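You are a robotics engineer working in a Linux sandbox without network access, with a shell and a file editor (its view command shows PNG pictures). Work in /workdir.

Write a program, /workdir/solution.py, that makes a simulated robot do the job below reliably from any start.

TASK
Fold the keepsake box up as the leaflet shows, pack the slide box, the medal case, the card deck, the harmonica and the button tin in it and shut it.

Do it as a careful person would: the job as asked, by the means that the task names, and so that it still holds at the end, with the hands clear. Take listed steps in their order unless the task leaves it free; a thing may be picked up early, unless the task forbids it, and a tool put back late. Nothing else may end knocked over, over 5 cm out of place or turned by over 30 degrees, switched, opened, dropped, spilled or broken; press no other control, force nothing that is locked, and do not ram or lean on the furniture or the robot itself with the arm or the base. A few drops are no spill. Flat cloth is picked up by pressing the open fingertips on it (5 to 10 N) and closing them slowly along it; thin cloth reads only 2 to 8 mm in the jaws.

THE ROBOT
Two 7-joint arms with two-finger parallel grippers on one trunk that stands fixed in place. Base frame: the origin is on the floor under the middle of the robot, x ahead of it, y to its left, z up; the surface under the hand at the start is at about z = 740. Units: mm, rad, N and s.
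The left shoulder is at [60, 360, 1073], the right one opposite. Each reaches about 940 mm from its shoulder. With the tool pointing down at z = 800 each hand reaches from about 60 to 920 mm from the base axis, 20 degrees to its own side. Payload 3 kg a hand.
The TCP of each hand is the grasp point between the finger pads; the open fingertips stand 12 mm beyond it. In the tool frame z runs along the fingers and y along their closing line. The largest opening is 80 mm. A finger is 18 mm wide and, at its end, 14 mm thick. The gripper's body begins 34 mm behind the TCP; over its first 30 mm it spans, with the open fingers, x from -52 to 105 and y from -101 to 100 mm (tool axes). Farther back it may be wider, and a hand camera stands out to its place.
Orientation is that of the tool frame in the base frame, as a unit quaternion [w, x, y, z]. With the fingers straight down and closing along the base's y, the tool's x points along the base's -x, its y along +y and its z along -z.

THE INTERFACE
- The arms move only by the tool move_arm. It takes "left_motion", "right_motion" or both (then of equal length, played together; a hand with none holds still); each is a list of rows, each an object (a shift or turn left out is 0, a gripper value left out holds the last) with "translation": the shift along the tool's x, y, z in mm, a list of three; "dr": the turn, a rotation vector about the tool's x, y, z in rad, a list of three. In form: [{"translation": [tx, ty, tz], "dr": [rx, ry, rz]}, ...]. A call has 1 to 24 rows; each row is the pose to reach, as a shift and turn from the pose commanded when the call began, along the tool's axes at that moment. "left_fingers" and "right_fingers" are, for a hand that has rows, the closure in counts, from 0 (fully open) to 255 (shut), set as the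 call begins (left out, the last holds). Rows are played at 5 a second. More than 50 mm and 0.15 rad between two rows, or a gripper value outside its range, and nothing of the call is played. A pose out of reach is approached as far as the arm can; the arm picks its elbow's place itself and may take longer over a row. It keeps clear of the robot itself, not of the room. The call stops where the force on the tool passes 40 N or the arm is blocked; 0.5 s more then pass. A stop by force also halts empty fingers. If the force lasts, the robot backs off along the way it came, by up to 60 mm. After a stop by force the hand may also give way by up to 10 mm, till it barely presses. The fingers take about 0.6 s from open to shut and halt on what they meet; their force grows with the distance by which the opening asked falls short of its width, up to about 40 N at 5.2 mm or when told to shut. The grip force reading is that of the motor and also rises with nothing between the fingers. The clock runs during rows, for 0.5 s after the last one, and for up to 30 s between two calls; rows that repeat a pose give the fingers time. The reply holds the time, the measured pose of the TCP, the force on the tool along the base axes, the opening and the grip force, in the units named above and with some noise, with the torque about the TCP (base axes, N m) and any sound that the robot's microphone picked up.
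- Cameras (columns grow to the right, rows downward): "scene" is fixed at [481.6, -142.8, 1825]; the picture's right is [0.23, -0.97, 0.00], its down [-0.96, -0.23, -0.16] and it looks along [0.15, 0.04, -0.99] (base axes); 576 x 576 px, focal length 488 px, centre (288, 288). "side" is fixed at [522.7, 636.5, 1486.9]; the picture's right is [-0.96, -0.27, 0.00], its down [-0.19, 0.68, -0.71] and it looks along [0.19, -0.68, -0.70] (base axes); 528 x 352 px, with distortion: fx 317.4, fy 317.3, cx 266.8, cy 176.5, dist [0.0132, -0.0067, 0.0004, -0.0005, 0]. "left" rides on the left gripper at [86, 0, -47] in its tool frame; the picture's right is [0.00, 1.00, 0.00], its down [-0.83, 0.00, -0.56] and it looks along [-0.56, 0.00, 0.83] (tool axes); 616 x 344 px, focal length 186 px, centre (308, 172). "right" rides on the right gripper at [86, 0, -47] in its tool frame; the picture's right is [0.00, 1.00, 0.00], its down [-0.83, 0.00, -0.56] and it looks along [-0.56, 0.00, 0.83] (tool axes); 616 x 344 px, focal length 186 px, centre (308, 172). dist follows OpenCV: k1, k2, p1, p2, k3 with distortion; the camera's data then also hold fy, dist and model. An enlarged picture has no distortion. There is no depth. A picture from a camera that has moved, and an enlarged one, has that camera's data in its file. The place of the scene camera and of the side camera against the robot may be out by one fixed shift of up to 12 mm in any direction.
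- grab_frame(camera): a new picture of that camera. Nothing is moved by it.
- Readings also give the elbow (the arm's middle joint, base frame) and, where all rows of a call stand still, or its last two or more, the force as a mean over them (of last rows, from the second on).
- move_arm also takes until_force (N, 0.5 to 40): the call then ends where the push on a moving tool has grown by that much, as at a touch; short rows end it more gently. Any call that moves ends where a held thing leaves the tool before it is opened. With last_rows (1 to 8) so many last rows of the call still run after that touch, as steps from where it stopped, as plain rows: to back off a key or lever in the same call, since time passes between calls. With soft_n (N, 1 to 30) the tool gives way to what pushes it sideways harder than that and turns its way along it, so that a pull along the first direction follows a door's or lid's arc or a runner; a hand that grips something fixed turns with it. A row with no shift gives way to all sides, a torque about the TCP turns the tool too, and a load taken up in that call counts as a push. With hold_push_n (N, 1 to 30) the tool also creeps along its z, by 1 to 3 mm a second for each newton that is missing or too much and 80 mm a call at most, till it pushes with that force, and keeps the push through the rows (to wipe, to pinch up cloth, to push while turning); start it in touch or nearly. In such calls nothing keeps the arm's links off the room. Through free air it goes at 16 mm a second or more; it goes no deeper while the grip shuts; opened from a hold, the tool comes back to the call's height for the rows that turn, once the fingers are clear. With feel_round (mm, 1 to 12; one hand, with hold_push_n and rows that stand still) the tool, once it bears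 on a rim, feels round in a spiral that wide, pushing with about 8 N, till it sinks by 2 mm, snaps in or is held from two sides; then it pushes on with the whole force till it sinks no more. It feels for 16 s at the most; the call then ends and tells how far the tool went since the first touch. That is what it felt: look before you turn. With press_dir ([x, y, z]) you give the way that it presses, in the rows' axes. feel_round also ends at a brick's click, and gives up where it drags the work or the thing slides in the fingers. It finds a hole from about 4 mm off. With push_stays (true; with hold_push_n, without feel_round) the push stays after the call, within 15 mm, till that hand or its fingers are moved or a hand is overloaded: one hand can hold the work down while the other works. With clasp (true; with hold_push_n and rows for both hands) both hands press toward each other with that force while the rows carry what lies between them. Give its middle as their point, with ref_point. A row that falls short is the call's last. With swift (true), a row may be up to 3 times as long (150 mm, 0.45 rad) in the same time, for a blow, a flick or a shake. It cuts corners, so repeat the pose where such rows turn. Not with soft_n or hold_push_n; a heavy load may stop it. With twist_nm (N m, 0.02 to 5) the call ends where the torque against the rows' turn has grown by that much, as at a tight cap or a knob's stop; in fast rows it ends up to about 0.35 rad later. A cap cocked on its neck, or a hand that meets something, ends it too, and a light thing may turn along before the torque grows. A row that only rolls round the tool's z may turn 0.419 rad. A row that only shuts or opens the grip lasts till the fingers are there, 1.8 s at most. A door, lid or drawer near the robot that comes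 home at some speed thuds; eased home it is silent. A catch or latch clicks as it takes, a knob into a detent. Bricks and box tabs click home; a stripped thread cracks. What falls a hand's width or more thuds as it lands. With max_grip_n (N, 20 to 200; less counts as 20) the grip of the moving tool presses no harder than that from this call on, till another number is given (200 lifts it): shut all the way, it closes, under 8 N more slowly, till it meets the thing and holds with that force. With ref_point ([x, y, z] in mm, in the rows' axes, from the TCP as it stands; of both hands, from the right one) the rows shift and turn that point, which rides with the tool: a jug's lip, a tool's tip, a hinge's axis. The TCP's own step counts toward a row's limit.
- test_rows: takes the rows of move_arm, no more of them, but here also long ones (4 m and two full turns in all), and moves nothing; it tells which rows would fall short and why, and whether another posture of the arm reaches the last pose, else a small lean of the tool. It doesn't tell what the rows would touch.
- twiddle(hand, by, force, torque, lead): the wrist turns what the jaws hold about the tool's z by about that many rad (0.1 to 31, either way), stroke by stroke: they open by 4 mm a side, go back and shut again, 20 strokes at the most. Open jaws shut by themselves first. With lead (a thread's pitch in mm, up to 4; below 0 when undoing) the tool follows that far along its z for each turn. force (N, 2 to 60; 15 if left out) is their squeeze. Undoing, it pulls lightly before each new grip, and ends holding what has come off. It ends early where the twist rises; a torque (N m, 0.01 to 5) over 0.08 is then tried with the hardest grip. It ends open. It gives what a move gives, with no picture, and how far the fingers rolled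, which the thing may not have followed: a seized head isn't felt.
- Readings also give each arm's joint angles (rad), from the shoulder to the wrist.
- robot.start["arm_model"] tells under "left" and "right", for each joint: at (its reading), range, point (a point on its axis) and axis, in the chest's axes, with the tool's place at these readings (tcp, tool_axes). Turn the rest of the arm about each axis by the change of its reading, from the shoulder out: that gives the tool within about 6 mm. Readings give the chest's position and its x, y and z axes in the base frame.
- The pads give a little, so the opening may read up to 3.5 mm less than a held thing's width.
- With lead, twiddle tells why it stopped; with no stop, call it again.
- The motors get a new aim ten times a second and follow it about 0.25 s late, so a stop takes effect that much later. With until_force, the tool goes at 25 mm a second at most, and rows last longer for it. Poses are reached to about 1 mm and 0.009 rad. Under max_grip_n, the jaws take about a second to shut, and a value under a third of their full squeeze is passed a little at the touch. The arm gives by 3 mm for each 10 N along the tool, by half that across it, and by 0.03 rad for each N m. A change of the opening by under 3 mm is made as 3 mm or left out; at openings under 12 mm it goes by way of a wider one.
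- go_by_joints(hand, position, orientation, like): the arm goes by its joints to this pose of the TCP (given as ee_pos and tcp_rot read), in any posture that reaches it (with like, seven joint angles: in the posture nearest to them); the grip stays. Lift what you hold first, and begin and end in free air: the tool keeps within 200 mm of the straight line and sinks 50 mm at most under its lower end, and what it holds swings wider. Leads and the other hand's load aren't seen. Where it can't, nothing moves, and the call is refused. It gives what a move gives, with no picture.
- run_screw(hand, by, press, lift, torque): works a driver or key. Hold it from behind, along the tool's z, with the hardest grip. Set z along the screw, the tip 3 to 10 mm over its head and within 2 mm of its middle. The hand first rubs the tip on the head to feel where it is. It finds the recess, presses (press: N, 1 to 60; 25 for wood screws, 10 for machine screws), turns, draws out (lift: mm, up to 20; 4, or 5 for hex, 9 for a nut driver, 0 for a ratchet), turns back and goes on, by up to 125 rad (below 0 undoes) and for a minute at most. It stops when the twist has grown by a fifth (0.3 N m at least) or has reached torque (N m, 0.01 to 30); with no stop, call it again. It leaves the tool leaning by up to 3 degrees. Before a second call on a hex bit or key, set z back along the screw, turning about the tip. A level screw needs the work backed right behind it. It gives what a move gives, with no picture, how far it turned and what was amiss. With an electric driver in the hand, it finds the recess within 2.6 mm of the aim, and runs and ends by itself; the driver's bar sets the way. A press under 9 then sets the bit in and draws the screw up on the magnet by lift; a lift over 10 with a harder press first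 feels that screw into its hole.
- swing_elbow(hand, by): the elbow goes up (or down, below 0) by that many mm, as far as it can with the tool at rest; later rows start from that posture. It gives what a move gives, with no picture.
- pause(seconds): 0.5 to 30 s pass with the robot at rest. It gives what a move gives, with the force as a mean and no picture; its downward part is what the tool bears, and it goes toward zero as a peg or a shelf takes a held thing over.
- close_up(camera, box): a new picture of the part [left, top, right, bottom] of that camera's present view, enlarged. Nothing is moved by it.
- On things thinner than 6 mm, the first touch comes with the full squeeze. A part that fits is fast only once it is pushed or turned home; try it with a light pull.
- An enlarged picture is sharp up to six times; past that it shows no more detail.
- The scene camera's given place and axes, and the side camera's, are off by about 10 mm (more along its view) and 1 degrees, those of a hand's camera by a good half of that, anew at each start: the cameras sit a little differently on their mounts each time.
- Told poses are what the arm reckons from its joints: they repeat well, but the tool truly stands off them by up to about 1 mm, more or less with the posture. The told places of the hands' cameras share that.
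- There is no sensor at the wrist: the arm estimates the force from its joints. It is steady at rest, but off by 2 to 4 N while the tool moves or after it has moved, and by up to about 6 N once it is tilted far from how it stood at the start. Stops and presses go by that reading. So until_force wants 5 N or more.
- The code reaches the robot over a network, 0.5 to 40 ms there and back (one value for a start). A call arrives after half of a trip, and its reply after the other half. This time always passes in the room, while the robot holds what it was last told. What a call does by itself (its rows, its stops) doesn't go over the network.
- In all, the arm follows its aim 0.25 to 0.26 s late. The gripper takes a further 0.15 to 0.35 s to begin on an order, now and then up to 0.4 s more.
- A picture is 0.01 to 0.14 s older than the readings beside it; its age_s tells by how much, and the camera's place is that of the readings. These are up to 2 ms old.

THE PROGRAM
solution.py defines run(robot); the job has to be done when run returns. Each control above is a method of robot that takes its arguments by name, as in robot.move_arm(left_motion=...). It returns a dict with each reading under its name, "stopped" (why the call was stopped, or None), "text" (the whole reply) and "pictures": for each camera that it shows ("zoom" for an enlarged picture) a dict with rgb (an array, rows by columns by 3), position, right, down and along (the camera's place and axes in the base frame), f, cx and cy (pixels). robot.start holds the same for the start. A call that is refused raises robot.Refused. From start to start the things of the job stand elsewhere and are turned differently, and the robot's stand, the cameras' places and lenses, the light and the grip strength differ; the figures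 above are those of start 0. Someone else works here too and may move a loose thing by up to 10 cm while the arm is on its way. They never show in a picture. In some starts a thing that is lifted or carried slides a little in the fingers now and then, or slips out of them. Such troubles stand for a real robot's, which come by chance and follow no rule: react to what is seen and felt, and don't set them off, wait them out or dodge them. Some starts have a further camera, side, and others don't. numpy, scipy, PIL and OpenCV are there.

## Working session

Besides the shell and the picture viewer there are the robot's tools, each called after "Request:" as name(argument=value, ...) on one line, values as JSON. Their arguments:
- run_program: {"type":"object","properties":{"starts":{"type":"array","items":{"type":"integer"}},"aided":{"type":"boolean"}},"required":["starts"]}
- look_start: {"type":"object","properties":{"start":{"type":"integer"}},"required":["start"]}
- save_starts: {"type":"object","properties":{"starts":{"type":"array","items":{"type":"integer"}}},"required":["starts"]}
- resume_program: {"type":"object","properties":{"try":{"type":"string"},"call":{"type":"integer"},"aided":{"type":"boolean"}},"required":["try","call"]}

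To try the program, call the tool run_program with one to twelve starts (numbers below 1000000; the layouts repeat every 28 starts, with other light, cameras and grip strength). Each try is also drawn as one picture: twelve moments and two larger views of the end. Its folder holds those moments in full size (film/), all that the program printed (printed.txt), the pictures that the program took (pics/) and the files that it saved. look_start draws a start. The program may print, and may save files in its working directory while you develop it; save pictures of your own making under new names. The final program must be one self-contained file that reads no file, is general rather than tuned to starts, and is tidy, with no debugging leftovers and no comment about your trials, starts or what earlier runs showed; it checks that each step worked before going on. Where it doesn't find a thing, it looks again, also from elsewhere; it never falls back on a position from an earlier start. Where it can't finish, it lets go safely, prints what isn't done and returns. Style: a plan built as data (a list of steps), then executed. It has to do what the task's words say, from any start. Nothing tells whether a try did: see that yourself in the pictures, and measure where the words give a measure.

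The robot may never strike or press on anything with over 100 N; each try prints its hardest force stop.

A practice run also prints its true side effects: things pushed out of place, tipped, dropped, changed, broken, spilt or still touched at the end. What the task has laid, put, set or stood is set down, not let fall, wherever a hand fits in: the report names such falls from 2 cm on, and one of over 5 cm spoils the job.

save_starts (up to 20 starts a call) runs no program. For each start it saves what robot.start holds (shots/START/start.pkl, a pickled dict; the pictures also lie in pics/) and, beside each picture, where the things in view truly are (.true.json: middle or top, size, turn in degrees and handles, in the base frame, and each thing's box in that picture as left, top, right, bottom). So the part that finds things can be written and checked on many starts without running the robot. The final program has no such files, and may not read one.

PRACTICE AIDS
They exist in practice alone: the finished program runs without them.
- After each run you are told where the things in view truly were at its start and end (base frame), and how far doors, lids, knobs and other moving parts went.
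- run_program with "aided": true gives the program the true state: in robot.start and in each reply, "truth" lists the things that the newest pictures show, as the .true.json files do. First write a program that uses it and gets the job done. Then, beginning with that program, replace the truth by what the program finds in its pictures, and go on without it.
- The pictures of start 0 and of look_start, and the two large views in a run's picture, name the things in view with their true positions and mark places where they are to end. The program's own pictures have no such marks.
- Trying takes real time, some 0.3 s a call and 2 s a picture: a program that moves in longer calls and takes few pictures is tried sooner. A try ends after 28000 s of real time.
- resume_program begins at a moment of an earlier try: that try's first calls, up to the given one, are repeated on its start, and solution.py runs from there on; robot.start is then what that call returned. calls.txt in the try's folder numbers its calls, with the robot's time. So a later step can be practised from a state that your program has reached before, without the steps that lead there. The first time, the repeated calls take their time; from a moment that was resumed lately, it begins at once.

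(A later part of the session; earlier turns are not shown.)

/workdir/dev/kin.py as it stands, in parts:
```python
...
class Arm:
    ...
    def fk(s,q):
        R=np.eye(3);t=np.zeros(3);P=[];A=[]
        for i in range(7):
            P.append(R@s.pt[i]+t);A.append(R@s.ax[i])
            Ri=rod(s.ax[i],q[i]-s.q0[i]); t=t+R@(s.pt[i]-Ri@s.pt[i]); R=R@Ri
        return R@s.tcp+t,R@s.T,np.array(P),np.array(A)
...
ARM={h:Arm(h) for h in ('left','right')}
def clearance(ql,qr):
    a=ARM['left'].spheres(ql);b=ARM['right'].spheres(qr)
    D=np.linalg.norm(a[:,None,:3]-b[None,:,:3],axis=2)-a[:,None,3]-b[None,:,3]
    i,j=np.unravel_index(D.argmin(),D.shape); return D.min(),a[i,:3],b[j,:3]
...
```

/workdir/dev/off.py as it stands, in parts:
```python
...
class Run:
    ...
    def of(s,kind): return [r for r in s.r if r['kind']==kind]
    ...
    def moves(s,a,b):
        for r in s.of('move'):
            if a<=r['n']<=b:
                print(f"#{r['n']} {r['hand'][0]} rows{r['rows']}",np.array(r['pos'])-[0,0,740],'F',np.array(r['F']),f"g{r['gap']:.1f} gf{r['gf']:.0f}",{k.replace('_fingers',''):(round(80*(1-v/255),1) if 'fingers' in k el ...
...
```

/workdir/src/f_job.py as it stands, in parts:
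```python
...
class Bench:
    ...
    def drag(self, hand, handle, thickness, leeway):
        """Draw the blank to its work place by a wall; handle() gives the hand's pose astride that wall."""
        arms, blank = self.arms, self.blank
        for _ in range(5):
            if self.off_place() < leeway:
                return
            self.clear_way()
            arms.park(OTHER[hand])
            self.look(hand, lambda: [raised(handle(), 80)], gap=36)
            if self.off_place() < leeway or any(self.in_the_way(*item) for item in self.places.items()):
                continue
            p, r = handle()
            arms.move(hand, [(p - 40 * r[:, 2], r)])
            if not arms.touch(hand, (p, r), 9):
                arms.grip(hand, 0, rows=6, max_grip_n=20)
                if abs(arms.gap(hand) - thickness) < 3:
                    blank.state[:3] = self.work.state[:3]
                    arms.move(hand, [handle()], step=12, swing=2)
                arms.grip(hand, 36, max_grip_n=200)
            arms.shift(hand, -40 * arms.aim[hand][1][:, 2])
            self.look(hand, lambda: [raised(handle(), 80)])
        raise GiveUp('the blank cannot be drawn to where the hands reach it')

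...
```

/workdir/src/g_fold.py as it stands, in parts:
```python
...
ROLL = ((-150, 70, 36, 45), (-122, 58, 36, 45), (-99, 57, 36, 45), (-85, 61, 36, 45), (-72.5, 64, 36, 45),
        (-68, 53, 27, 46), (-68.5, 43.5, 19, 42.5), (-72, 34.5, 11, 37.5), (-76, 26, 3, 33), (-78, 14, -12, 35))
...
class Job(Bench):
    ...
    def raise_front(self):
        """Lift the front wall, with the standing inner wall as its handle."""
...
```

Request:
resume_program(try="082_start12", call=586, aided=true)

```text
start 12: the program ran to its end; ended at 861 s after 72 calls; force stops 1, the hardest at 45 N; side effects: none; picture: runs/083_start12/film.png
truly, at the start (base frame, mm): keepsake box middle [708.0, 6.0, 741.0], turned -173.0 degrees; slide box middle [570.0, 421.0, 750.0], turned 119.0 degrees; keepsake box inside top [708.0, 4.0, 743.0], turned -173.0 degrees; medal case middle [722.0, 385.0, 750.0], turned 34.0 degrees; card deck middle [524.0, -358.0, 749.0], turned 102.0 degrees; harmonica middle [511.0, -193.0, 749.0], turned 77.0 degrees; button tin middle [907.0, -398.0, 750.0], turned 85.0 degrees; keepsake box right lid wing middle [623.0, -269.0, 741.0], turned to 0.0 degrees (shut 90.0, open 0.0); keepsake box right front ear middle [566.0, 122.0, 741.0], turned to -0.0 degrees (shut 90.0, open 0.0); keepsake box lid middle [739.0, -252.0, 741.0], turned to 0.0 degrees (shut 90.0, open 0.0); keepsake box right back ear middle [598.0, -140.0, 741.0], turned to 0.0 degrees (shut 90.0, open 0.0); keepsake box inner wall middle [685.0, 194.0, 741.0], turned to 0.0 degrees (shut 90.0, open 0.0); keepsake box wall top middle [688.0, 166.0, 741.0], turned to -0.0 degrees (shut 90.0, open 0.0); keepsake box front wall middle [692.0, 137.0, 741.0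], turned to -0.0 degrees (shut 90.0, open 0.0); keepsake box lid flap middle [754.0, -373.0, 741.0], turned to 0.0 degrees (shut 90.0, open 0.0); keepsake box right side middle [582.0, -10.0, 741.0], turned to 0.0 degrees (shut 90.0, open 0.0)
truly, at the end (base frame, mm): keepsake box middle [592.0, 33.0, 742.0], turned -179.0 degrees; slide box middle [570.0, 421.0, 750.0], turned 119.0 degrees; keepsake box inside top [592.0, 32.0, 743.0], turned -179.0 degrees; medal case middle [722.0, 385.0, 750.0], turned 34.0 degrees; card deck middle [724.0, -486.0, 749.0], turned 180.0 degrees; harmonica middle [592.0, -470.0, 749.0], turned 0.0 degrees; button tin middle [907.0, -398.0, 750.0], turned 85.0 degrees; keepsake box wall top middle [589.0, 137.0, 793.0], turned to 90.0 degrees (shut 90.0, open 0.0); keepsake box front wall middle [589.0, 140.0, 767.0], turned to 89.4 degrees (shut 90.0, open 0.0); keepsake box inner wall middle [590.0, 133.0, 767.0], turned to 89.2 degrees (shut 90.0, open 0.0); keepsake box right back ear middle [520.0, -78.0, 767.0], turned to 76.2 degrees (shut 90.0, open 0.0); keepsake box left back ear middle [666.0, -71.0, 767.0], turned to 85.5 degrees (shut 90.0, open 0.0); keepsake box back wall middle [594.0, -99.0, 742.0], turned to -0.0 degrees (shut 90.0, open 0.0); keepsake box left front ear middle [661.0, 138.0, 767.0], turned to 89.6 degrees (shut 90.0, open 0.0); keepsake box right front ear middle [518.0, 135.0, 767.0], turned to 89.6 degrees (shut 90.0, open 0.0); keepsake box right side middle [490.0, 31.0, 767.0], turned to 90.5 degrees (shut 90.0, open 0.0)
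truly, parts that move: keepsake box right lid wing turns from 90 (shut) to 0 (open) degrees: 0 at the start, 0 to 0.1 on the way, 0.1 at the end; keepsake box right front ear turns from 90 (shut) to 0 (open) degrees: -0 at the start, -74.3 to 143.6 on the way, 89.6 at the end; keepsake box lid turns from 90 (shut) to 0 (open) degrees: 0 at the start, 0 to 0.2 on the way, -0 at the end; keepsake box right back ear turns from 90 (shut) to 0 (open) degrees: 0 at the start, -74.7 to 148.7 on the way, 76.2 at the end; keepsake box inner wall turns from 90 (shut) to 0 (open) degrees: 0 at the start, -6 to 108.9 on the way, 89.2 at the end; keepsake box wall top turns from 90 (shut) to 0 (open) degrees: -0 at the start, -0.1 to 108.9 on the way, 90 at the end; keepsake box front wall turns from 90 (shut) to 0 (open) degrees: -0 at the start, -0.1 to 90.6 on the way, 89.4 at the end; keepsake box lid flap turns from 90 (shut) to 0 (open) degrees: 0 at the start, 0 to 0 on the way, 0 at the end
until raise the far wing call 658 t 861 real 118
```

Request:
resume_program(try="082_start5", call=616, aided=true)

```text
start 5: the program ran to its end; ended at 898 s after 71 calls; force stops 2, the hardest at 42 N; side effects: none; picture: runs/084_start5/film.png
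truly, at the start (base frame, mm): keepsake box middle [604.0, -97.0, 741.0], turned -6.0 degrees; slide box middle [520.0, 317.0, 750.0], turned -32.0 degrees; keepsake box inside top [604.0, -95.0, 743.0], turned -6.0 degrees; medal case middle [684.0, 371.0, 750.0], turned -71.0 degrees; card deck middle [502.0, -373.0, 749.0], turned -84.0 degrees; harmonica middle [858.0, -383.0, 749.0], turned 59.0 degrees; button tin middle [606.0, -476.0, 750.0], turned -9.0 degrees; keepsake box left front ear middle [464.0, -216.0, 741.0], turned to -0.0 degrees (shut 90.0, open 0.0); keepsake box wall top middle [588.0, -257.0, 741.0], turned to -0.0 degrees (shut 90.0, open 0.0); keepsake box inner wall middle [585.0, -285.0, 741.0], turned to 0.0 degrees (shut 90.0, open 0.0); keepsake box front wall middle [591.0, -228.0, 741.0], turned to -0.0 degrees (shut 90.0, open 0.0); keepsake box left side middle [477.0, -84.0, 741.0], turned to 0.0 degrees (shut 90.0, open 0.0); keepsake box left back ear middle [490.0, 47.0, 741.0], turned to 0.0 degrees (shut 90.0, open 0.0); keepsake box left lid wing middle [512.0, 176.0, 741.0], turned to 0.0 degrees (shut 90.0, open 0.0); keepsake box back wall middle [616.0, 35.0, 741.0], turned to -0.0 degrees (shut 90.0, open 0.0); keepsake box lid middle [629.0, 161.0, 741.0], turned to 0.0 degrees (shut 90.0, open 0.0)
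truly, at the end (base frame, mm): keepsake box middle [589.0, -32.0, 742.0], turned -2.0 degrees; slide box middle [516.0, 455.0, 750.0], turned 0.0 degrees; keepsake box inside top [590.0, -30.0, 743.0], turned -2.0 degrees; medal case middle [634.0, 455.0, 750.0], turned 0.0 degrees; card deck middle [502.0, -373.0, 749.0], turned -84.0 degrees; harmonica middle [858.0, -383.0, 749.0], turned 59.0 degrees; button tin middle [606.0, -476.0, 750.0], turned -9.0 degrees; keepsake box wall top middle [587.0, -136.0, 793.0], turned to 90.3 degrees (shut 90.0, open 0.0); keepsake box front wall middle [586.0, -139.0, 767.0], turned to 89.4 degrees (shut 90.0, open 0.0); keepsake box left back ear middle [519.0, 78.0, 767.0], turned to 80.5 degrees (shut 90.0, open 0.0); keepsake box inner wall middle [587.0, -132.0, 767.0], turned to 88.9 degrees (shut 90.0, open 0.0); keepsake box right back ear middle [665.0, 71.0, 767.0], turned to 86.3 degrees (shut 90.0, open 0.0); keepsake box back wall middle [593.0, 100.0, 742.0], turned to -0.1 degrees (shut 90.0, open 0.0); keepsake box left front ear middle [515.0, -134.0, 767.0], turned to 89.6 degrees (shut 90.0, open 0.0); keepsake box right front ear middle [659.0, -138.0, 767.0], turned to 89.6 degrees (shut 90.0, open 0.0); keepsake box left side middle [488.0, -29.0, 767.0], turned to 90.2 degrees (shut 90.0, open 0.0)
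truly, parts that move: keepsake box left front ear turns from 90 (shut) to 0 (open) degrees: -0 at the start, -74.9 to 141.8 on the way, 89.6 at the end; keepsake box wall top turns from 90 (shut) to 0 (open) degrees: -0 at the start, -0 to 109.1 on the way, 90.3 at the end; keepsake box inner wall turns from 90 (shut) to 0 (open) degrees: 0 at the start, -5.6 to 106 on the way, 88.9 at the end; keepsake box front wall turns from 90 (shut) to 0 (open) degrees: -0 at the start, -0.1 to 90.5 on the way, 89.4 at the end; keepsake box left side turns from 90 (shut) to 0 (open) degrees: 0 at the start, 0 to 161.2 on the way, 90.2 at the end; keepsake box left back ear turns from 90 (shut) to 0 (open) degrees: 0 at the start, -75.3 to 149.2 on the way, 80.5 at the end; keepsake box left lid wing turns from 90 (shut) to 0 (open) degrees: 0 at the start, 0 to 0.1 on the way, 0.1 at the end; keepsake box back wall turns from 90 (shut) to 0 (open) degrees: -0 at the start, -2.9 to 1.2 on the way, -0.1 at the end
until raise the far wing call 687 t 898 real 119
```

```bash
cd /workdir; ls runs | tail -3
```

```text
082_start5
083_start12
084_start5
```

```bash
cd /workdir/dev; for r in 083_start12 084_start5; do grep -v "measure ok" ../runs/$r/log.txt | cut -c1-200; done; python3 -c "
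from off import *
r=Run('083_start12')
r.moves(618,660)
r=Run('084_start5')
r.moves(648,690)
" | cut -c1-200 | sed -e 's/[nf]be=[0-9]* //g; s/max_grip_n/mg/; s/[NF]S=[0-9]* //g; s/ffe=[0-9]* //'
```

```text
#586 766s STEP 12 raise the front wall (real 0)
#588 770s  > hold_down left 0 85 28
#598 781s  < hold_down T 592 -34 -1 NS=88 nfe=82 nbe=82 FS=89 ffe=84 fbe=86
#618 813s   measure FAILED [0.57, 0.57, 0.56] 0.5s at 592 -33 -1.0 err 0.3 0.8 -0.0 | FW=48/46 WT=63/42 IW=35/0 NS=88/87 nfe=85/nan nbe=88/80 FS=89/88 ffe=85/85 fbe=87/86
#618 813s   CHEAT ['wall top', 'inner wall']
#618 813s STEP 13 roll the inner wall into its slots (real 61)
#627 826s   STOP move_arm stopped in row 3 (left hand): the held thing left the tool; the commanded pose is now the measu | T 592 -34 -1 FW=90 WT=98 IW=19 NS=90 nfe=91 nbe=80 ffe=92 fbe=86
#628 828s   STOP move_arm stopped in row 1 (left hand): the held thing left the tool; the commanded pose is now the measu | T 592 -34 -1 FW=90 WT=98 IW=24 NS=90 nfe=90 nbe=80 ffe=91 fbe=86
#632 833s  > seat_tabs
#639 843s   extra {'heard': 'click, click'}
#651 856s  < seat_tabs T 592 -33 -1 FW=89 WT=90 IW=89 nfe=90 nbe=76 FS=90 ffe=90 fbe=86
#658 861s   CHEAT ['near back ear']
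#616 804s STEP 12 raise the front wall (real 0)
#618 807s  > hold_down left 0 85 28
#628 818s  < hold_down T 585 -32 -2 NS=88 nfe=81 nbe=84 FS=88 ffe=83 fbe=86
#638 837s   extra {'the right forearm leant on something, up to 10 N': ''}
#639 841s   extra {'the right forearm leant on something, up to 9 N': ''}
#640 843s   extra {'the right forearm leant on something, up to 6 N': ''}
#641 844s   STOP move_arm stopped in row 1 (left hand): the force on the tool passed its limit at 40 N (the readings are  | T 587 -33 -2 FW=44 WT=44 IW=-1 NS=86 nfe=83 nbe=80 ffe=84 fbe=86
#649 851s   measure FAILED [0.55, 0.45, 0.57] 0.6s at 586 -34 -1.8 err -2.7 -1.0 0.2 | FW=48/44 WT=63/44 IW=35/-1 NS=87/86 nfe=85/83 nbe=88/80 FS=90/87 ffe=85/nan fbe=87/86
#649 851s   CHEAT ['wall top', 'inner wall']
#649 851s STEP 13 roll the inner wall into its slots (real 59)
#661 869s  > seat_tabs
#667 878s   extra {'heard': 'click, click'}
#680 892s  < seat_tabs T 589 -32 -2 FW=89 WT=90 IW=89 NS=90 nfe=90 nbe=80 ffe=90 fbe=86
#619 l rows7 [589.  230.4  76.4] F [ 1.4 -0.8 -0.4] g44.9 gf0 {'left': 44.9} T 592 -34 -1 FW=46 WT=42 nfe=84 
#620 l rows5 [589.6 208.8  66.2] F [ 2.2 -1.4 -0.2] g44.9 gf0 {'left': 44.9} T 592 -34 -1 FW=46 WT=53 nfe=84 
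#621 l rows6 [590.  180.3  54.5] F [ 1.8 -0.8  1.9] g45.0 gf0 {'left': 44.9} T 592 -34 -1 FW=51 WT=87 IW=4 nfe=85 
#622 l rows4 [590.5 157.8  54.5] F [0.7 0.6 1.2] g45.0 gf0 {'left': 44.9} T 592 -34 -1 FW=73 WT=90 IW=4 nfe=88 
#623 l rows3 [590.7 143.3  57.8] F [1.  1.2 0.7] g44.9 gf0 {'left': 44.9} T 592 -34 -1 FW=82 WT=81 IW=4 nfe=89 
#624 l rows3 [590.8 131.6  60.7] F [ 0.8  2.8 -0.4] g45.6 gf1 {'left': 44.9} T 592 -34 -1 FW=88 WT=74 IW=4 nfe=93 
#625 l rows3 [590.9 127.3  54. ] F [-0.2  1.6  2.3] g45.0 gf1 {'left': 46.1} T 592 -34 -1 FW=91 WT=86 IW=6 nfe=96 
#626 l rows3 [591.1 125.8  49.4] F [0.9 1.3 2.7] g42.2 gf1 {'left': 42.4} T 592 -34 -1 FW=90 WT=96 IW=9 nfe=92 
#627 l rows3 [591.1 125.2  46.8] F [ 1.8 -0.5  2.3] g38.2 gf2 {'left': 37.6} T 592 -34 -1 FW=90 WT=98 IW=19 nfe=91 STOP
#628 l rows1 [591.5 125.4  43.6] F [ 0.6 -1.3  2.9] g38.0 gf2 {'left': 37.6} T 592 -34 -1 FW=90 WT=98 IW=24 nfe=90 STOP
#629 l rows1 [591.3 125.5  43.3] F [ 1.5 -1.7  4.9] g38.0 gf2 {'left': 37.6} T 592 -34 -1 FW=90 WT=98 IW=24 nfe=90 
#630 l rows3 [591.4 126.4  38.4] F [-1.1  0.   5.8] g31.5 gf2 {'left': 32.9} T 592 -34 -1 FW=90 WT=98 IW=41 nfe=90 
#631 l rows5 [591.2 126.8  30.8] F [-0.6  2.1  7.3] g36.1 gf3 {'left': 35.1} T 592 -36 -1 FW=90 WT=98 IW=51 nfe=90 
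#632 r rows3 [591.9 -53.3 125.2] F [ 0.9  1.  -0.2] g0.0 gf22 {} T 592 -36 -1 FW=90 WT=98 IW=52 nfe=90 
#633 l rows8 [590.8 134.2  29.4] F [ 0.  -3.4  9.6] g27.2 gf19 {'mg': 24, 'left': 0.0} T 591 -38 -1 FW=89 WT=94 IW=66 nfe=90 
#634 l rows3 [590.9 135.8  28.8] F [-3.1 -0.8  7.9] g22.4 gf18 {} T 591 -38 -1 FW=90 WT=84 IW=79 nfe=90 
#635 l rows3 [591.  137.4  28.2] F [-0.5  1.1  4.1] g15.7 gf27 {} T 592 -38 -1 FW=90 WT=73 IW=97 nfe=90 
#636 l rows3 [591.1 137.5  27.9] F [0.3 0.8 5.7] g10.7 gf30 {} T 592 -34 -1 tilt3 FW=90 WT=70 IW=107 BW=-3 nfe=90 
#637 l rows3 [591.  136.6  27.3] F [0.3 0.6 5.6] g9.2 gf30 {} T 592 -33 -1 FW=90 WT=71 IW=109 nfe=90 
#638 l rows3 [590.9 136.4  27. ] F [0.3 0.6 4.4] g10.1 gf30 {} T 592 -33 -1 FW=90 WT=78 IW=102 nfe=90 
#639 l rows3 [590.6 135.9  27. ] F [0.1 0.9 3.9] g11.8 gf30 {} T 592 -33 -1 FW=90 WT=81 IW=100 nfe=90 
#640 l rows4 [590.4 136.6  25.5] F [ 0.3 -0.2  0.8] g31.9 gf0 {'mg': 200, 'left': 32.0} T 592 -33 -1 FW=90 WT=81 IW=98 nfe=90 
#641 l rows3 [590.5 137.   25. ] F [-0.2 -1.   0.4] g31.9 gf0 {} T 592 -33 -1 FW=90 WT=81 IW=98 nfe=90 
#642 l rows1 [590.7 137.   22.3] F [ 1.  -0.1  0.8] g31.9 gf0 {} T 592 -33 -1 FW=90 WT=81 IW=98 nfe=90 
#643 l rows1 [589.3 136.8  21.5] F [-0.5 -0.2  4.9] g31.9 gf0 {} T 592 -33 -1 FW=90 WT=81 IW=98 nfe=90 
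#644 l rows1 [589.4 136.7  21.3] F [-0.6 -0.5 11. ] g31.9 gf0 {} T 592 -33 -1 FW=90 WT=82 IW=97 nfe=90 
#645 l rows1 [589.5 136.6  20.3] F [ 0.2 -2.  15.7] g31.9 gf0 {} T 592 -33 -1 FW=90 WT=90 IW=89 nfe=90 
#646 l rows1 [589.5 136.2  20.3] F [ 0.5 -0.1 21.8] g31.9 gf0 {} T 592 -33 -1 FW=90 WT=90 IW=89 nfe=90 
#647 l rows1 [589.5 136.2  20.3] F [ 1.3 -0.5 26.1] g31.9 gf0 {} T 592 -33 -1 FW=90 WT=90 IW=89 nfe=90 
#648 l rows1 [589.5 136.2  20.3] F [ 1.1 -0.5 26.2] g31.9 gf0 {} T 592 -33 -1 FW=90 WT=90 IW=89 nfe=90 
#649 l rows1 [589.6 136.1  20.3] F [-1.8 -0.6 29. ] g31.9 gf0 {} T 592 -33 -1 FW=90 WT=90 IW=89 nfe=90 
#651 l rows5 [590.9 136.7  25.6] F [ 0.1  0.4 -0.6] g31.9 gf0 {} T 592 -33 -1 FW=89 WT=90 IW=89 nfe=90 
#652 l rows2 [590.4 136.8  95.7] F [ 0.3 -0.6  0.3] g31.9 gf0 {} T 592 -33 -1 FW=89 WT=90 IW=89 nfe=90 
#653 l rows4 [587.7 273.5 111.5] F [-0.2 -1.1 -0.5] g31.9 gf0 {} T 592 -33 -1 FW=89 WT=90 IW=89 
#656 l rows3 [589.4 172.2 141.8] F [ 1.2 -0.8  0.3] g31.9 gf0 {} T 592 -33 -1 FW=89 WT=90 IW=89 nfe=90 
#650 r rows7 [ 580.2 -231.6   75.9] F [-0.8 -1.8  4.2] g44.8 gf0 {'right': 44.9} T 590 -33 -2 FW=44 WT=44 IW=-1 nfe=83 
#651 r rows5 [ 580.6 -208.7   66.1] F [-1.1 -1.8  3.3] g44.8 gf0 {'right': 44.9} T 590 -33 -2 FW=44 WT=54 nfe=83 
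#652 r rows6 [ 581.5 -181.    55.1] F [ 1.6 -3.2  4.4] g44.8 gf0 {'right': 44.9} T 590 -33 -2 FW=49 WT=86 IW=4 nfe=84 
#653 r rows4 [ 582.4 -158.6   53.9] F [-3.2 -2.9  4.7] g44.8 gf0 {'right': 44.9} T 590 -32 -2 FW=69 WT=92 IW=4 nfe=87 
#654 r rows3 [ 582.5 -144.4   57.7] F [ 0.  -3.1  4.4] g44.8 gf0 {'right': 44.9} T 590 -32 -2 FW=77 WT=84 IW=4 nfe=88 
#655 r rows3 [ 582.8 -132.4   60.4] F [-1.  -3.1  2.2] g45.2 gf1 {'right': 44.9} T 590 -31 -2 FW=83 WT=78 IW=4 nfe=89 
#656 r rows3 [ 583.1 -128.4   54.1] F [-1.7 -2.9  5.5] g45.2 gf1 {'right': 46.1} T 590 -30 -2 FW=85 WT=89 IW=7 nfe=90 
#657 r rows3 [ 583.2 -125.2   50.4] F [-2.  -1.3  6.6] g42.6 gf0 {'right': 42.4} T 590 -30 -2 FW=87 WT=94 IW=12 nfe=92 
#658 r rows3 [ 583.5 -125.6   45.5] F [-3.1 -1.2  6.9] g37.6 gf1 {'right': 37.6} T 590 -31 -1 FW=87 WT=94 IW=28 nfe=91 
#659 r rows3 [ 584.  -125.8   40. ] F [-0.5 -0.1  7.2] g33.1 gf1 {'right': 32.9} T 590 -32 -1 FW=88 WT=97 IW=38 nfe=90 
#660 r rows5 [ 584.  -125.8   31.2] F [0.1 1.  4.6] g35.3 gf3 {'right': 35.1} T 590 -32 -1 FW=89 WT=97 IW=53 nfe=90 
#661 l rows3 [585.9  54.1 124.1] F [-0.2  1.2 -0.2] g0.0 gf0 {} T 590 -32 -1 FW=89 WT=97 IW=54 nfe=90 
#662 r rows8 [ 583.6 -136.3   30.6] F [-2.3 -2.2 12.3] g18.2 gf20 {'mg': 24, 'right': 0.0} T 590 -35 -1 FW=90 WT=71 IW=100 nfe=90 
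#663 r rows3 [ 583.7 -136.4   29. ] F [-1.6  0.6  8.4] g10.3 gf26 {} T 590 -32 -1 FW=90 WT=74 IW=106 nfe=90 
#664 r rows3 [ 583.4 -136.5   28.6] F [1.6 0.  3.5] g9.1 gf23 {} T 590 -32 -1 FW=90 WT=74 IW=106 nfe=90 
#665 r rows3 [ 583.1 -137.5   28.7] F [-0.3  0.5  4.2] g9.5 gf23 {} T 590 -31 -1 tilt5 FW=90 WT=74 IW=106 BW=-3 nfe=90 
#666 r rows3 [ 583.4 -136.1   28.5] F [0.8 1.7 5.1] g9.1 gf23 {} T 590 -32 -2 FW=90 WT=76 IW=105 nfe=90 
#667 r rows3 [ 583.4 -136.5   28.2] F [ 0.4 -0.1  4.2] g10.3 gf25 {} T 590 -32 -2 FW=90 WT=80 IW=100 nfe=90 
#668 r rows3 [ 583.3 -136.4   27.9] F [-0.2 -0.7  1.1] g11.8 gf26 {} T 590 -32 -2 FW=90 WT=81 IW=99 nfe=90 
#669 r rows4 [ 583.2 -136.2   27.9] F [ 0.5 -1.7 -1.4] g32.3 gf0 {'mg': 200, 'right': 32.0} T 590 -32 -2 FW=90 WT=81 IW=98 nfe=90 
#670 r rows3 [ 582.9 -136.6   26.2] F [1.  0.5 0.1] g32.3 gf0 {} T 590 -32 -2 FW=90 WT=81 IW=98 nfe=90 
#671 r rows1 [ 582.4 -137.4   23.5] F [ 0.8  0.  -0.1] g32.3 gf0 {} T 590 -32 -2 FW=90 WT=81 IW=98 nfe=90 
#672 r rows1 [ 581.7 -137.7   20.5] F [-1.2  0.8  0.9] g32.3 gf0 {} T 590 -32 -2 FW=90 WT=81 IW=98 nfe=90 
#673 r rows1 [ 582.2 -137.5   20.4] F [ 0.3 -0.4  5.2] g32.3 gf0 {} T 590 -32 -2 FW=90 WT=81 IW=98 nfe=90 
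#674 r rows1 [ 582.2 -137.4   20.1] F [-0.9 -0.3 11.2] g32.3 gf0 {} T 590 -32 -2 FW=90 WT=82 IW=97 nfe=90 
#675 r rows1 [ 582.4 -137.2   19.3] F [ 1.2  0.5 15.1] g32.3 gf0 {} T 590 -32 -2 FW=90 WT=89 IW=90 nfe=90 
#676 r rows1 [ 582.5 -137.1   19.2] F [ 1.5  0.  21.5] g32.3 gf0 {} T 590 -32 -2 FW=90 WT=90 IW=89 nfe=90 
#677 r rows1 [ 582.5 -137.    19.2] F [ 1.3 -1.4 24.2] g32.3 gf0 {} T 590 -32 -2 FW=90 WT=90 IW=89 nfe=90 
#678 r rows1 [ 582.5 -137.1   19.1] F [-1.4 -0.7 28.7] g32.3 gf0 {} T 590 -32 -2 FW=90 WT=90 IW=89 nfe=90 
#680 r rows6 [ 582.7 -137.    26.3] F [ 1.6  1.9 -1.3] g32.3 gf0 {} T 589 -32 -2 FW=89 WT=90 IW=89 nfe=90 
#681 r rows2 [ 582.8 -137.5   95.7] F [ 0.4 -0.9 -0.8] g32.3 gf0 {} T 589 -32 -2 FW=89 WT=90 IW=89 nfe=90 
#682 r rows4 [ 578.5 -273.6  111.9] F [-0.6  0.4  0.1] g32.3 gf0 {} T 589 -32 -2 FW=89 WT=90 IW=89 nfe=90 
#685 r rows3 [ 582.3 -173.6  140.9] F [ 0.2 -0.9  0. ] g32.3 gf0 {} T 589 -32 -2 FW=89 WT=90 IW=89 nfe=90 
```

```bash
cd /workdir
cat dev/kin.py; cd dev; python3 -c "
from off import *
r=Run('084_start5')
r.moves(626,645)
for m in r.of('move'):
    if m['n'] in (637,638,639): print(m['n'],m['q'])
" | cut -c1-220 | sed -e 's/[nf]be=[0-9]* //g; s/max_grip_n/mg/; s/[NF]S=[0-9]* //g; s/ffe=[0-9]* //'
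```

```text
import numpy as np,pickle
from scipy.spatial.transform import Rotation as Rot
np.set_printoptions(precision=2,suppress=True,linewidth=160)
def rz(a): return Rot.from_euler('z',a,degrees=True).as_matrix()
def rv(axis,a):
    axis=np.array(axis,float); return Rot.from_rotvec(axis/np.linalg.norm(axis)*np.radians(a)).as_matrix()
DOWN=np.diag([-1.,1.,-1.])
M=pickle.load(open('/workdir/shots/0/start.pkl','rb'))['arm_model']
def rod(a,t):
    K=np.array([[0,-a[2],a[1]],[a[2],0,-a[0]],[-a[1],a[0],0]]); return np.eye(3)+np.sin(t)*K+(1-np.cos(t))*K@K
class Arm:
    def __init__(s,h):
        m=M[h]; s.q0=np.array(m['at']); s.lim=np.array(m['range']); s.pt=np.array(m['point'])+[0,0,1073]; s.ax=np.array(m['axis']); s.ax/=np.linalg.norm(s.ax,axis=1)[:,None]
        s.tcp=np.array(m['tcp'])+[0,0,1073]; s.T=np.array(m['tool_axes']).T; s.h=h
    def fk(s,q):
        R=np.eye(3);t=np.zeros(3);P=[];A=[]
        for i in range(7):
            P.append(R@s.pt[i]+t);A.append(R@s.ax[i])
            Ri=rod(s.ax[i],q[i]-s.q0[i]); t=t+R@(s.pt[i]-Ri@s.pt[i]); R=R@Ri
        return R@s.tcp+t,R@s.T,np.array(P),np.array(A)
    def ik(s,p,R,q,it=60,null=0.15):
        q=np.array(q,float); mid=s.lim.mean(1); half=(s.lim[:,1]-s.lim[:,0])/2
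        for k in range(it):
            t,T,P,A=s.fk(q)
            e=np.r_[(p-t)/300,Rot.from_matrix(R@T.T).as_rotvec()]
            J=np.vstack([np.cross(A,t-P).T/300,A.T])
            Ji=J.T@np.linalg.inv(J@J.T+1e-3*np.eye(6))
            g=-((q-mid)/half)**5*(null if k<it-12 else 0)*3
            dq=Ji@e+(np.eye(7)-Ji@J)@g
            dq*=min(1,0.4/max(abs(dq).max(),1e-9))
            q=np.clip(q+dq,s.lim[:,0],s.lim[:,1])
        t,T,P,A=s.fk(q)
        err=np.linalg.norm(p-t)+300*Rot.from_matrix(R@T.T).magnitude()
        return q,err,np.minimum(q-s.lim[:,0],s.lim[:,1]-q)
    def spheres(s,q):
        t,T,P,A=s.fk(q); S=[]
        def cap(a,b,r):
            for u in np.linspace(0,1,max(2,int(np.linalg.norm(b-a)/30))): S.append(np.r_[a+(b-a)*u,r])
        cap(P[1],P[2],65);cap(P[3]-A[3]*50,P[3]+A[3]*50,65)
        e=P[4]-A[4]*np.sign(A[4]@(P[4]-P[3]))*384
        cap(e,P[4],62); cap(P[5]-A[5]*70,P[5]+A[5]*70,55)
        cap(t-T[:,2]*260,t-T[:,2]*130,52)
        for z in (-55,-75): cap(t+T@[0,-75,z],t+T@[0,75,z],30)
        cap(t+T@[90,0,-50],t+T@[20,0,-95],20);cap(t+T@[-38,0,-55],t+T@[-38,0,-85],18)
        return np.array(S)
ARM={h:Arm(h) for h in ('left','right')}
def clearance(ql,qr):
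    a=ARM['left'].spheres(ql);b=ARM['right'].spheres(qr)
    D=np.linalg.norm(a[:,None,:3]-b[None,:,:3],axis=2)-a[:,None,3]-b[None,:,3]
    i,j=np.unravel_index(D.argmin(),D.shape); return D.min(),a[i,:3],b[j,:3]
if __name__=='__main__':
    for h,q,p in (('left',[0.634, 0.73, 0.12, 1.51, -0.103, 0.906, 0.979],[591.4, -115.5, 875.8]),('right',[-0.159, 1.326, 0.935, 0.766, -0.929, 1.346, 0.248],[839.1, -197.5, 856.7])):
        print(ARM[h].fk(q)[0],p)
    print(clearance([0.634, 0.73, 0.12, 1.51, -0.103, 0.906, 0.979],[-0.159, 1.326, 0.935, 0.766, -0.929, 1.346, 0.248]))
    A=ARM['right']
    # min joint margin (deg) for right arm, tilt about y (outward +) and tilt about x (lean to the right +)
    for y in (-250,-100,50):
      for x in (470,620,780):
        print('pos',x,y)
        for tx in (0,25,45):
            row=[]
            for ty in (-60,-45,-30,-15,0,15,30,45,60):
                R=rv([1,0,0],tx)@rv([0,1,0],-ty)@DOWN
                q,e,m=A.ik(np.array([x,y,760.]),R,A.q0)
                row.append('  x ' if e>3 else f'{np.degrees(m[:6].min()):3.0f}{"abcdefg"[m[:6].argmin()]}')
            print('  lean',tx,' '.join(row))
#626 l rows1 [586.8  53.6  14.8] F [-1.3  2.  19. ] g0.0 gf21 {} T 585 -32 -2 nfe=81 
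#627 l rows1 [586.8  53.6  14.8] F [-2.6  1.2 24.4] g0.0 gf20 {} T 585 -32 -2 nfe=81 
#628 l rows1 [586.8  53.6  14.8] F [-3.7  2.  27.2] g0.0 gf20 {} T 585 -32 -2 nfe=81 
#629 r rows8 [ 578.  -270.2  111.7] F [-0.8  0.  -1. ] g49.4 gf0 {'right': 49.9} T 585 -32 -2 WT=62 IW=1 nfe=81 
#632 r rows3 [ 582.1 -170.5  142.3] F [ 0.9 -1.7  1.2] g49.4 gf0 {'right': 49.9} T 585 -32 -2 WT=62 IW=1 nfe=81 
#635 r rows7 [ 580.7 -211.5   27.7] F [-1.  -1.2  1.6] g43.3 gf0 {'right': 43.9} T 585 -32 -2 WT=62 IW=1 nfe=81 
#636 r rows6 [ 580.4 -207.6   29.5] F [-1.3  5.4  5.2] g3.0 gf20 {'mg': 20, 'right': 0.0} T 585 -33 -2 WT=55 IW=6 nfe=81 
#637 r rows24 [ 582.4 -157.7   84.8] F [ 1.6 -2.6 -4.1] g3.0 gf20 {} T 586 -33 -1 tilt1 FW=64 WT=35 IW=-5 BW=1 nfe=86 
#638 r rows5 [ 583.3 -139.2   88.2] F [ 1.3 -5.1 -3.6] g3.0 gf20 {} T 586 -33 -1 tilt1 FW=81 WT=26 IW=-6 BW=1 nfe=88 
#640 r rows8 [ 582.3 -166.9   80.9] F [-0.4  0.1 -3.3] g3.0 gf20 {} T 586 -33 -1 tilt1 FW=56 WT=35 IW=-2 BW=1 nfe=85 
#641 r rows4 [ 582.7 -167.5   80.7] F [ 0.9  0.  -0.8] g39.9 gf0 {'mg': 200, 'right': 39.8} T 587 -33 -2 FW=44 WT=44 IW=-1 nfe=83 STOP
#642 r rows4 [ 582.2 -167.3   83.4] F [ 0.3 -1.6 -0.4] g39.9 gf0 {'mg': 200, 'right': 39.8} T 589 -33 -2 FW=44 WT=44 IW=-1 nfe=83 
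#643 r rows2 [ 581.8 -167.6  142.9] F [-0.6  0.3 -2.3] g39.9 gf0 {} T 589 -33 -2 FW=44 WT=44 IW=-1 nfe=83 
#644 r rows3 [ 578.9 -272.8  111.5] F [-0.8 -0.5 -0.9] g49.8 gf0 {'right': 49.9} T 589 -33 -2 FW=44 WT=44 IW=-1 nfe=83 
637 {'left': [0.552, 0.702, -0.023, 1.955, 0.037, 0.471, -1.096], 'right': [1.218, 0.665, -0.822, 2.112, 0.632, 0.7, 0.012]}
638 {'left': [0.552, 0.702, -0.023, 1.955, 0.035, 0.471, -1.096], 'right': [0.92, 0.541, -0.483, 2.073, 0.086, 0.686, 0.443]}
```

View /workdir/runs/084_start5/film.png

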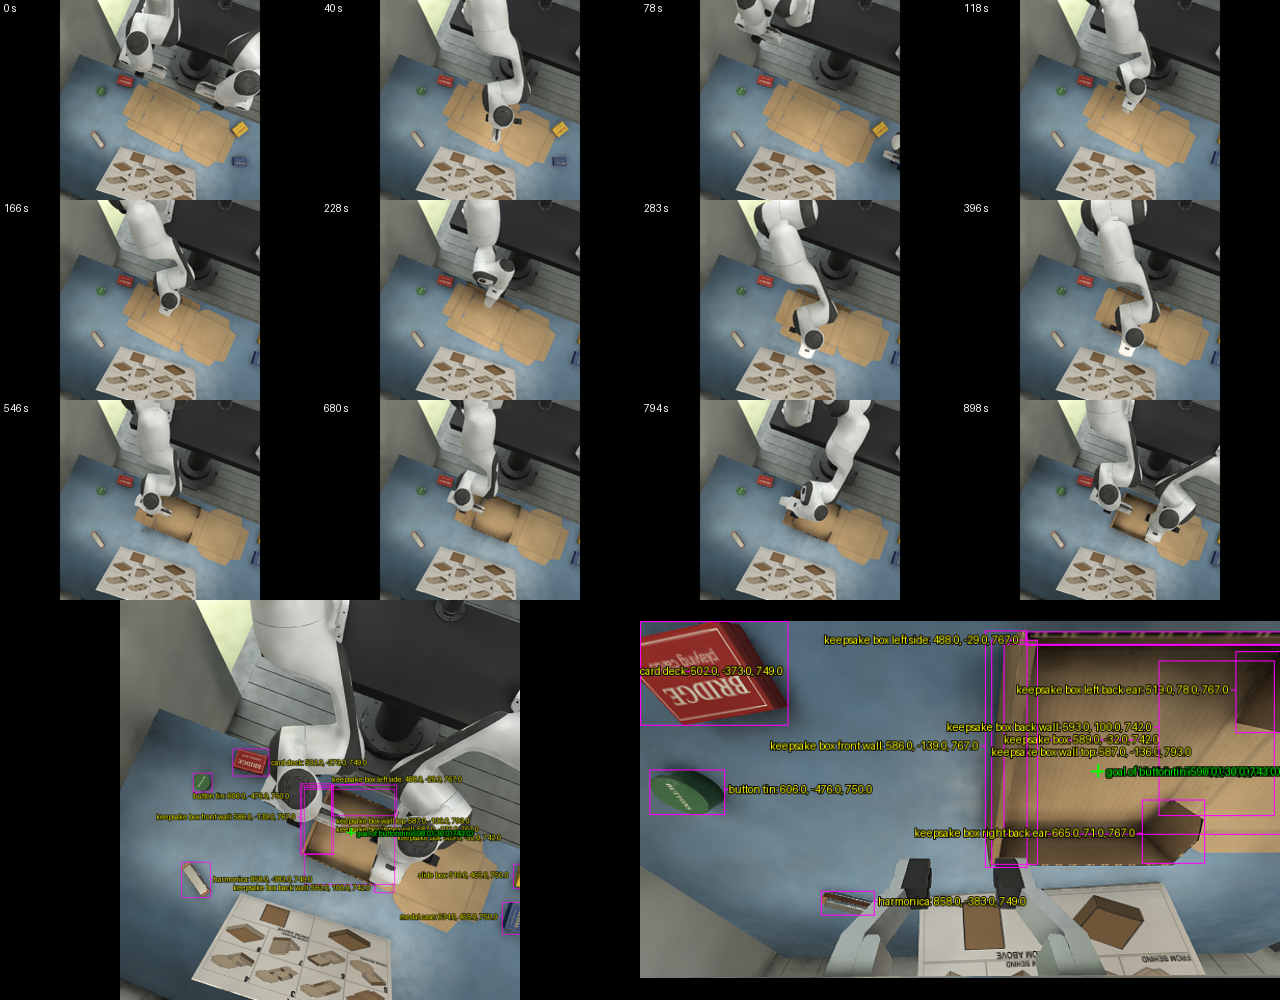

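```bash
cd /workdir/dev; cat > clr.py <<'E'
"""clr.py RUN [limit] : calls where the arms come close"""
import sys
from off import *
import kin
r=Run(sys.argv[1]); lim=float(sys.argv[2]) if len(sys.argv)>2 else 50
steps=[(s['n'],s['number']) for s in r.of('step')]
best={}
for m in r.of('move'):
    c,a,b=kin.clearance(m['q']['left'],m['q']['right'])
    st=max([k for n,k in steps if n<m['n']],default=0)
    if c<lim and len(sys.argv)>3: print(m['n'],st,m['hand'],f'{c:.0f}',a,b,'elb',kin.ARM['left'].fk(m['q']['left'])[2][3],kin.ARM['right'].fk(m['q']['right'])[2][3])
    if c<best.get(st,(lim,))[0]: best[st]=(c,m['n'],a,b)
for st,(c,n,a,b) in best.items(): print('step',st,f'#{n} {c:.0f}',a.round(),b.round())
E
python3 clr.py 084_start5 60 v; python3 clr.py 083_start12 60; for s in 0 5 10 12; do echo $s; python3 clr.py 082_start$s 70; done
```

```text
637 12 right 14 [473.73  35.8  959.9 ] [ 497.85  -67.61 1024.3 ] elb [ 288.36  221.54 1261.05] [ 199.34 -156.47 1287.09]
638 12 right 11 [473.62  35.85 959.83] [ 475.77  -66.03 1024.68] elb [ 288.36  221.54 1261.05] [ 227.   -203.95 1306.32]
640 12 right 51 [473.62  35.85 959.83] [ 484.92 -109.7  1027.22] elb [ 288.36  221.54 1261.05] [ 238.47 -239.72 1318.68]
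641 12 right 51 [473.88  36.23 960.71] [ 484.44 -110.   1026.67] elb [ 288.08  221.81 1261.59] [ 238.47 -239.72 1318.68]
642 12 right 52 [473.6   35.86 960.75] [ 485.49 -109.53 1030.71] elb [ 288.04  221.74 1261.59] [ 237.05 -240.37 1320.02]
656 13 right 60 [586.71  54.4  884.74] [584.35 -87.02 876.9 ] elb [ 288.64  222.   1261.05] [ 270.91 -261.97 1302.31]
657 13 right 44 [586.67  15.77 840.23] [585.37 -72.33 867.08] elb [ 289.18  222.53 1260.78] [ 264.59 -243.2  1299.21]
658 13 right 20 [476.53  35.55 961.7 ] [ 509.43  -82.33 1004.76] elb [ 289.18  222.53 1260.78] [ 256.77 -221.9  1294.1 ]
659 13 right 20 [476.11  35.8  961.71] [481.02 -91.01 988.82] elb [ 289.02  222.63 1261.05] [ 273.08 -249.48 1294.49]
660 13 right 6 [586.03  16.23 839.92] [586.17 -36.29 829.33] elb [ 288.83  222.31 1261.05] [ 285.51 -250.43 1282.31]
661 13 left 23 [ 583.49   55.03 1036.85] [ 584.13  -71.36 1024.79] elb [ 244.27  250.28 1319.35] [ 285.7  -250.33 1282.06]
662 13 right 35 [ 583.97   54.74 1037.63] [ 583.9   -84.01 1025.41] elb [ 244.27  250.28 1319.35] [ 285.84 -255.53 1284.56]
666 13 right 59 [584.29  16.04 919.52] [585.43 -60.54 844.16] elb [ 244.27  250.28 1319.35] [ 294.16 -286.23 1288.4 ]
668 13 right 38 [ 583.97   54.74 1037.63] [ 583.66  -86.73 1023.75] elb [ 244.27  250.28 1319.35] [ 286.48 -255.41 1283.81]
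669 13 right 42 [ 583.97   54.74 1037.63] [ 583.24  -90.68 1023.35] elb [ 244.27  250.28 1319.35] [ 287.05 -257.16 1284.06]
681 13 right 32 [584.03  16.19 919.31] [584.85 -63.2  910.63] elb [ 244.27  250.28 1319.35] [ 258.89 -298.54 1324.67]
step 12 #638 11 [474.  36. 960.] [ 476.  -66. 1025.]
step 13 #660 6 [586.  16. 840.] [586. -36. 829.]
step 12 #608 19 [594.  47. 885.] [593. -54. 885.]
step 13 #631 7 [593.  38. 828.] [591. -15. 840.]
0
step 8 #422 65 [493. 178. 960.] [563.  19. 980.]
step 9 #482 8 [565.   6. 939.] [535. -79. 961.]
5
step 9 #420 51 [502.   8. 945.] [ 484. -125.  961.]
step 12 #633 12 [477.  38. 961.] [ 475.  -66. 1024.]
step 13 #658 24 [ 477.   37. 1075.] [ 489.  -96. 1080.]
10
step 9 #464 11 [514.   3. 945.] [518. -92. 962.]
step 12 #757 10 [484.  61. 961.] [ 500.  -42. 1020.]
step 13 #806 42 [598.  51. 953.] [597. -38. 940.]
12
step 9 #422 33 [494. 112. 960.] [506.  -4. 945.]
step 12 #603 20 [594.  49. 885.] [594. -53. 885.]
step 13 #735 -7 [ 350.  335. 1044.] [ 346.  260. 1039.]
```

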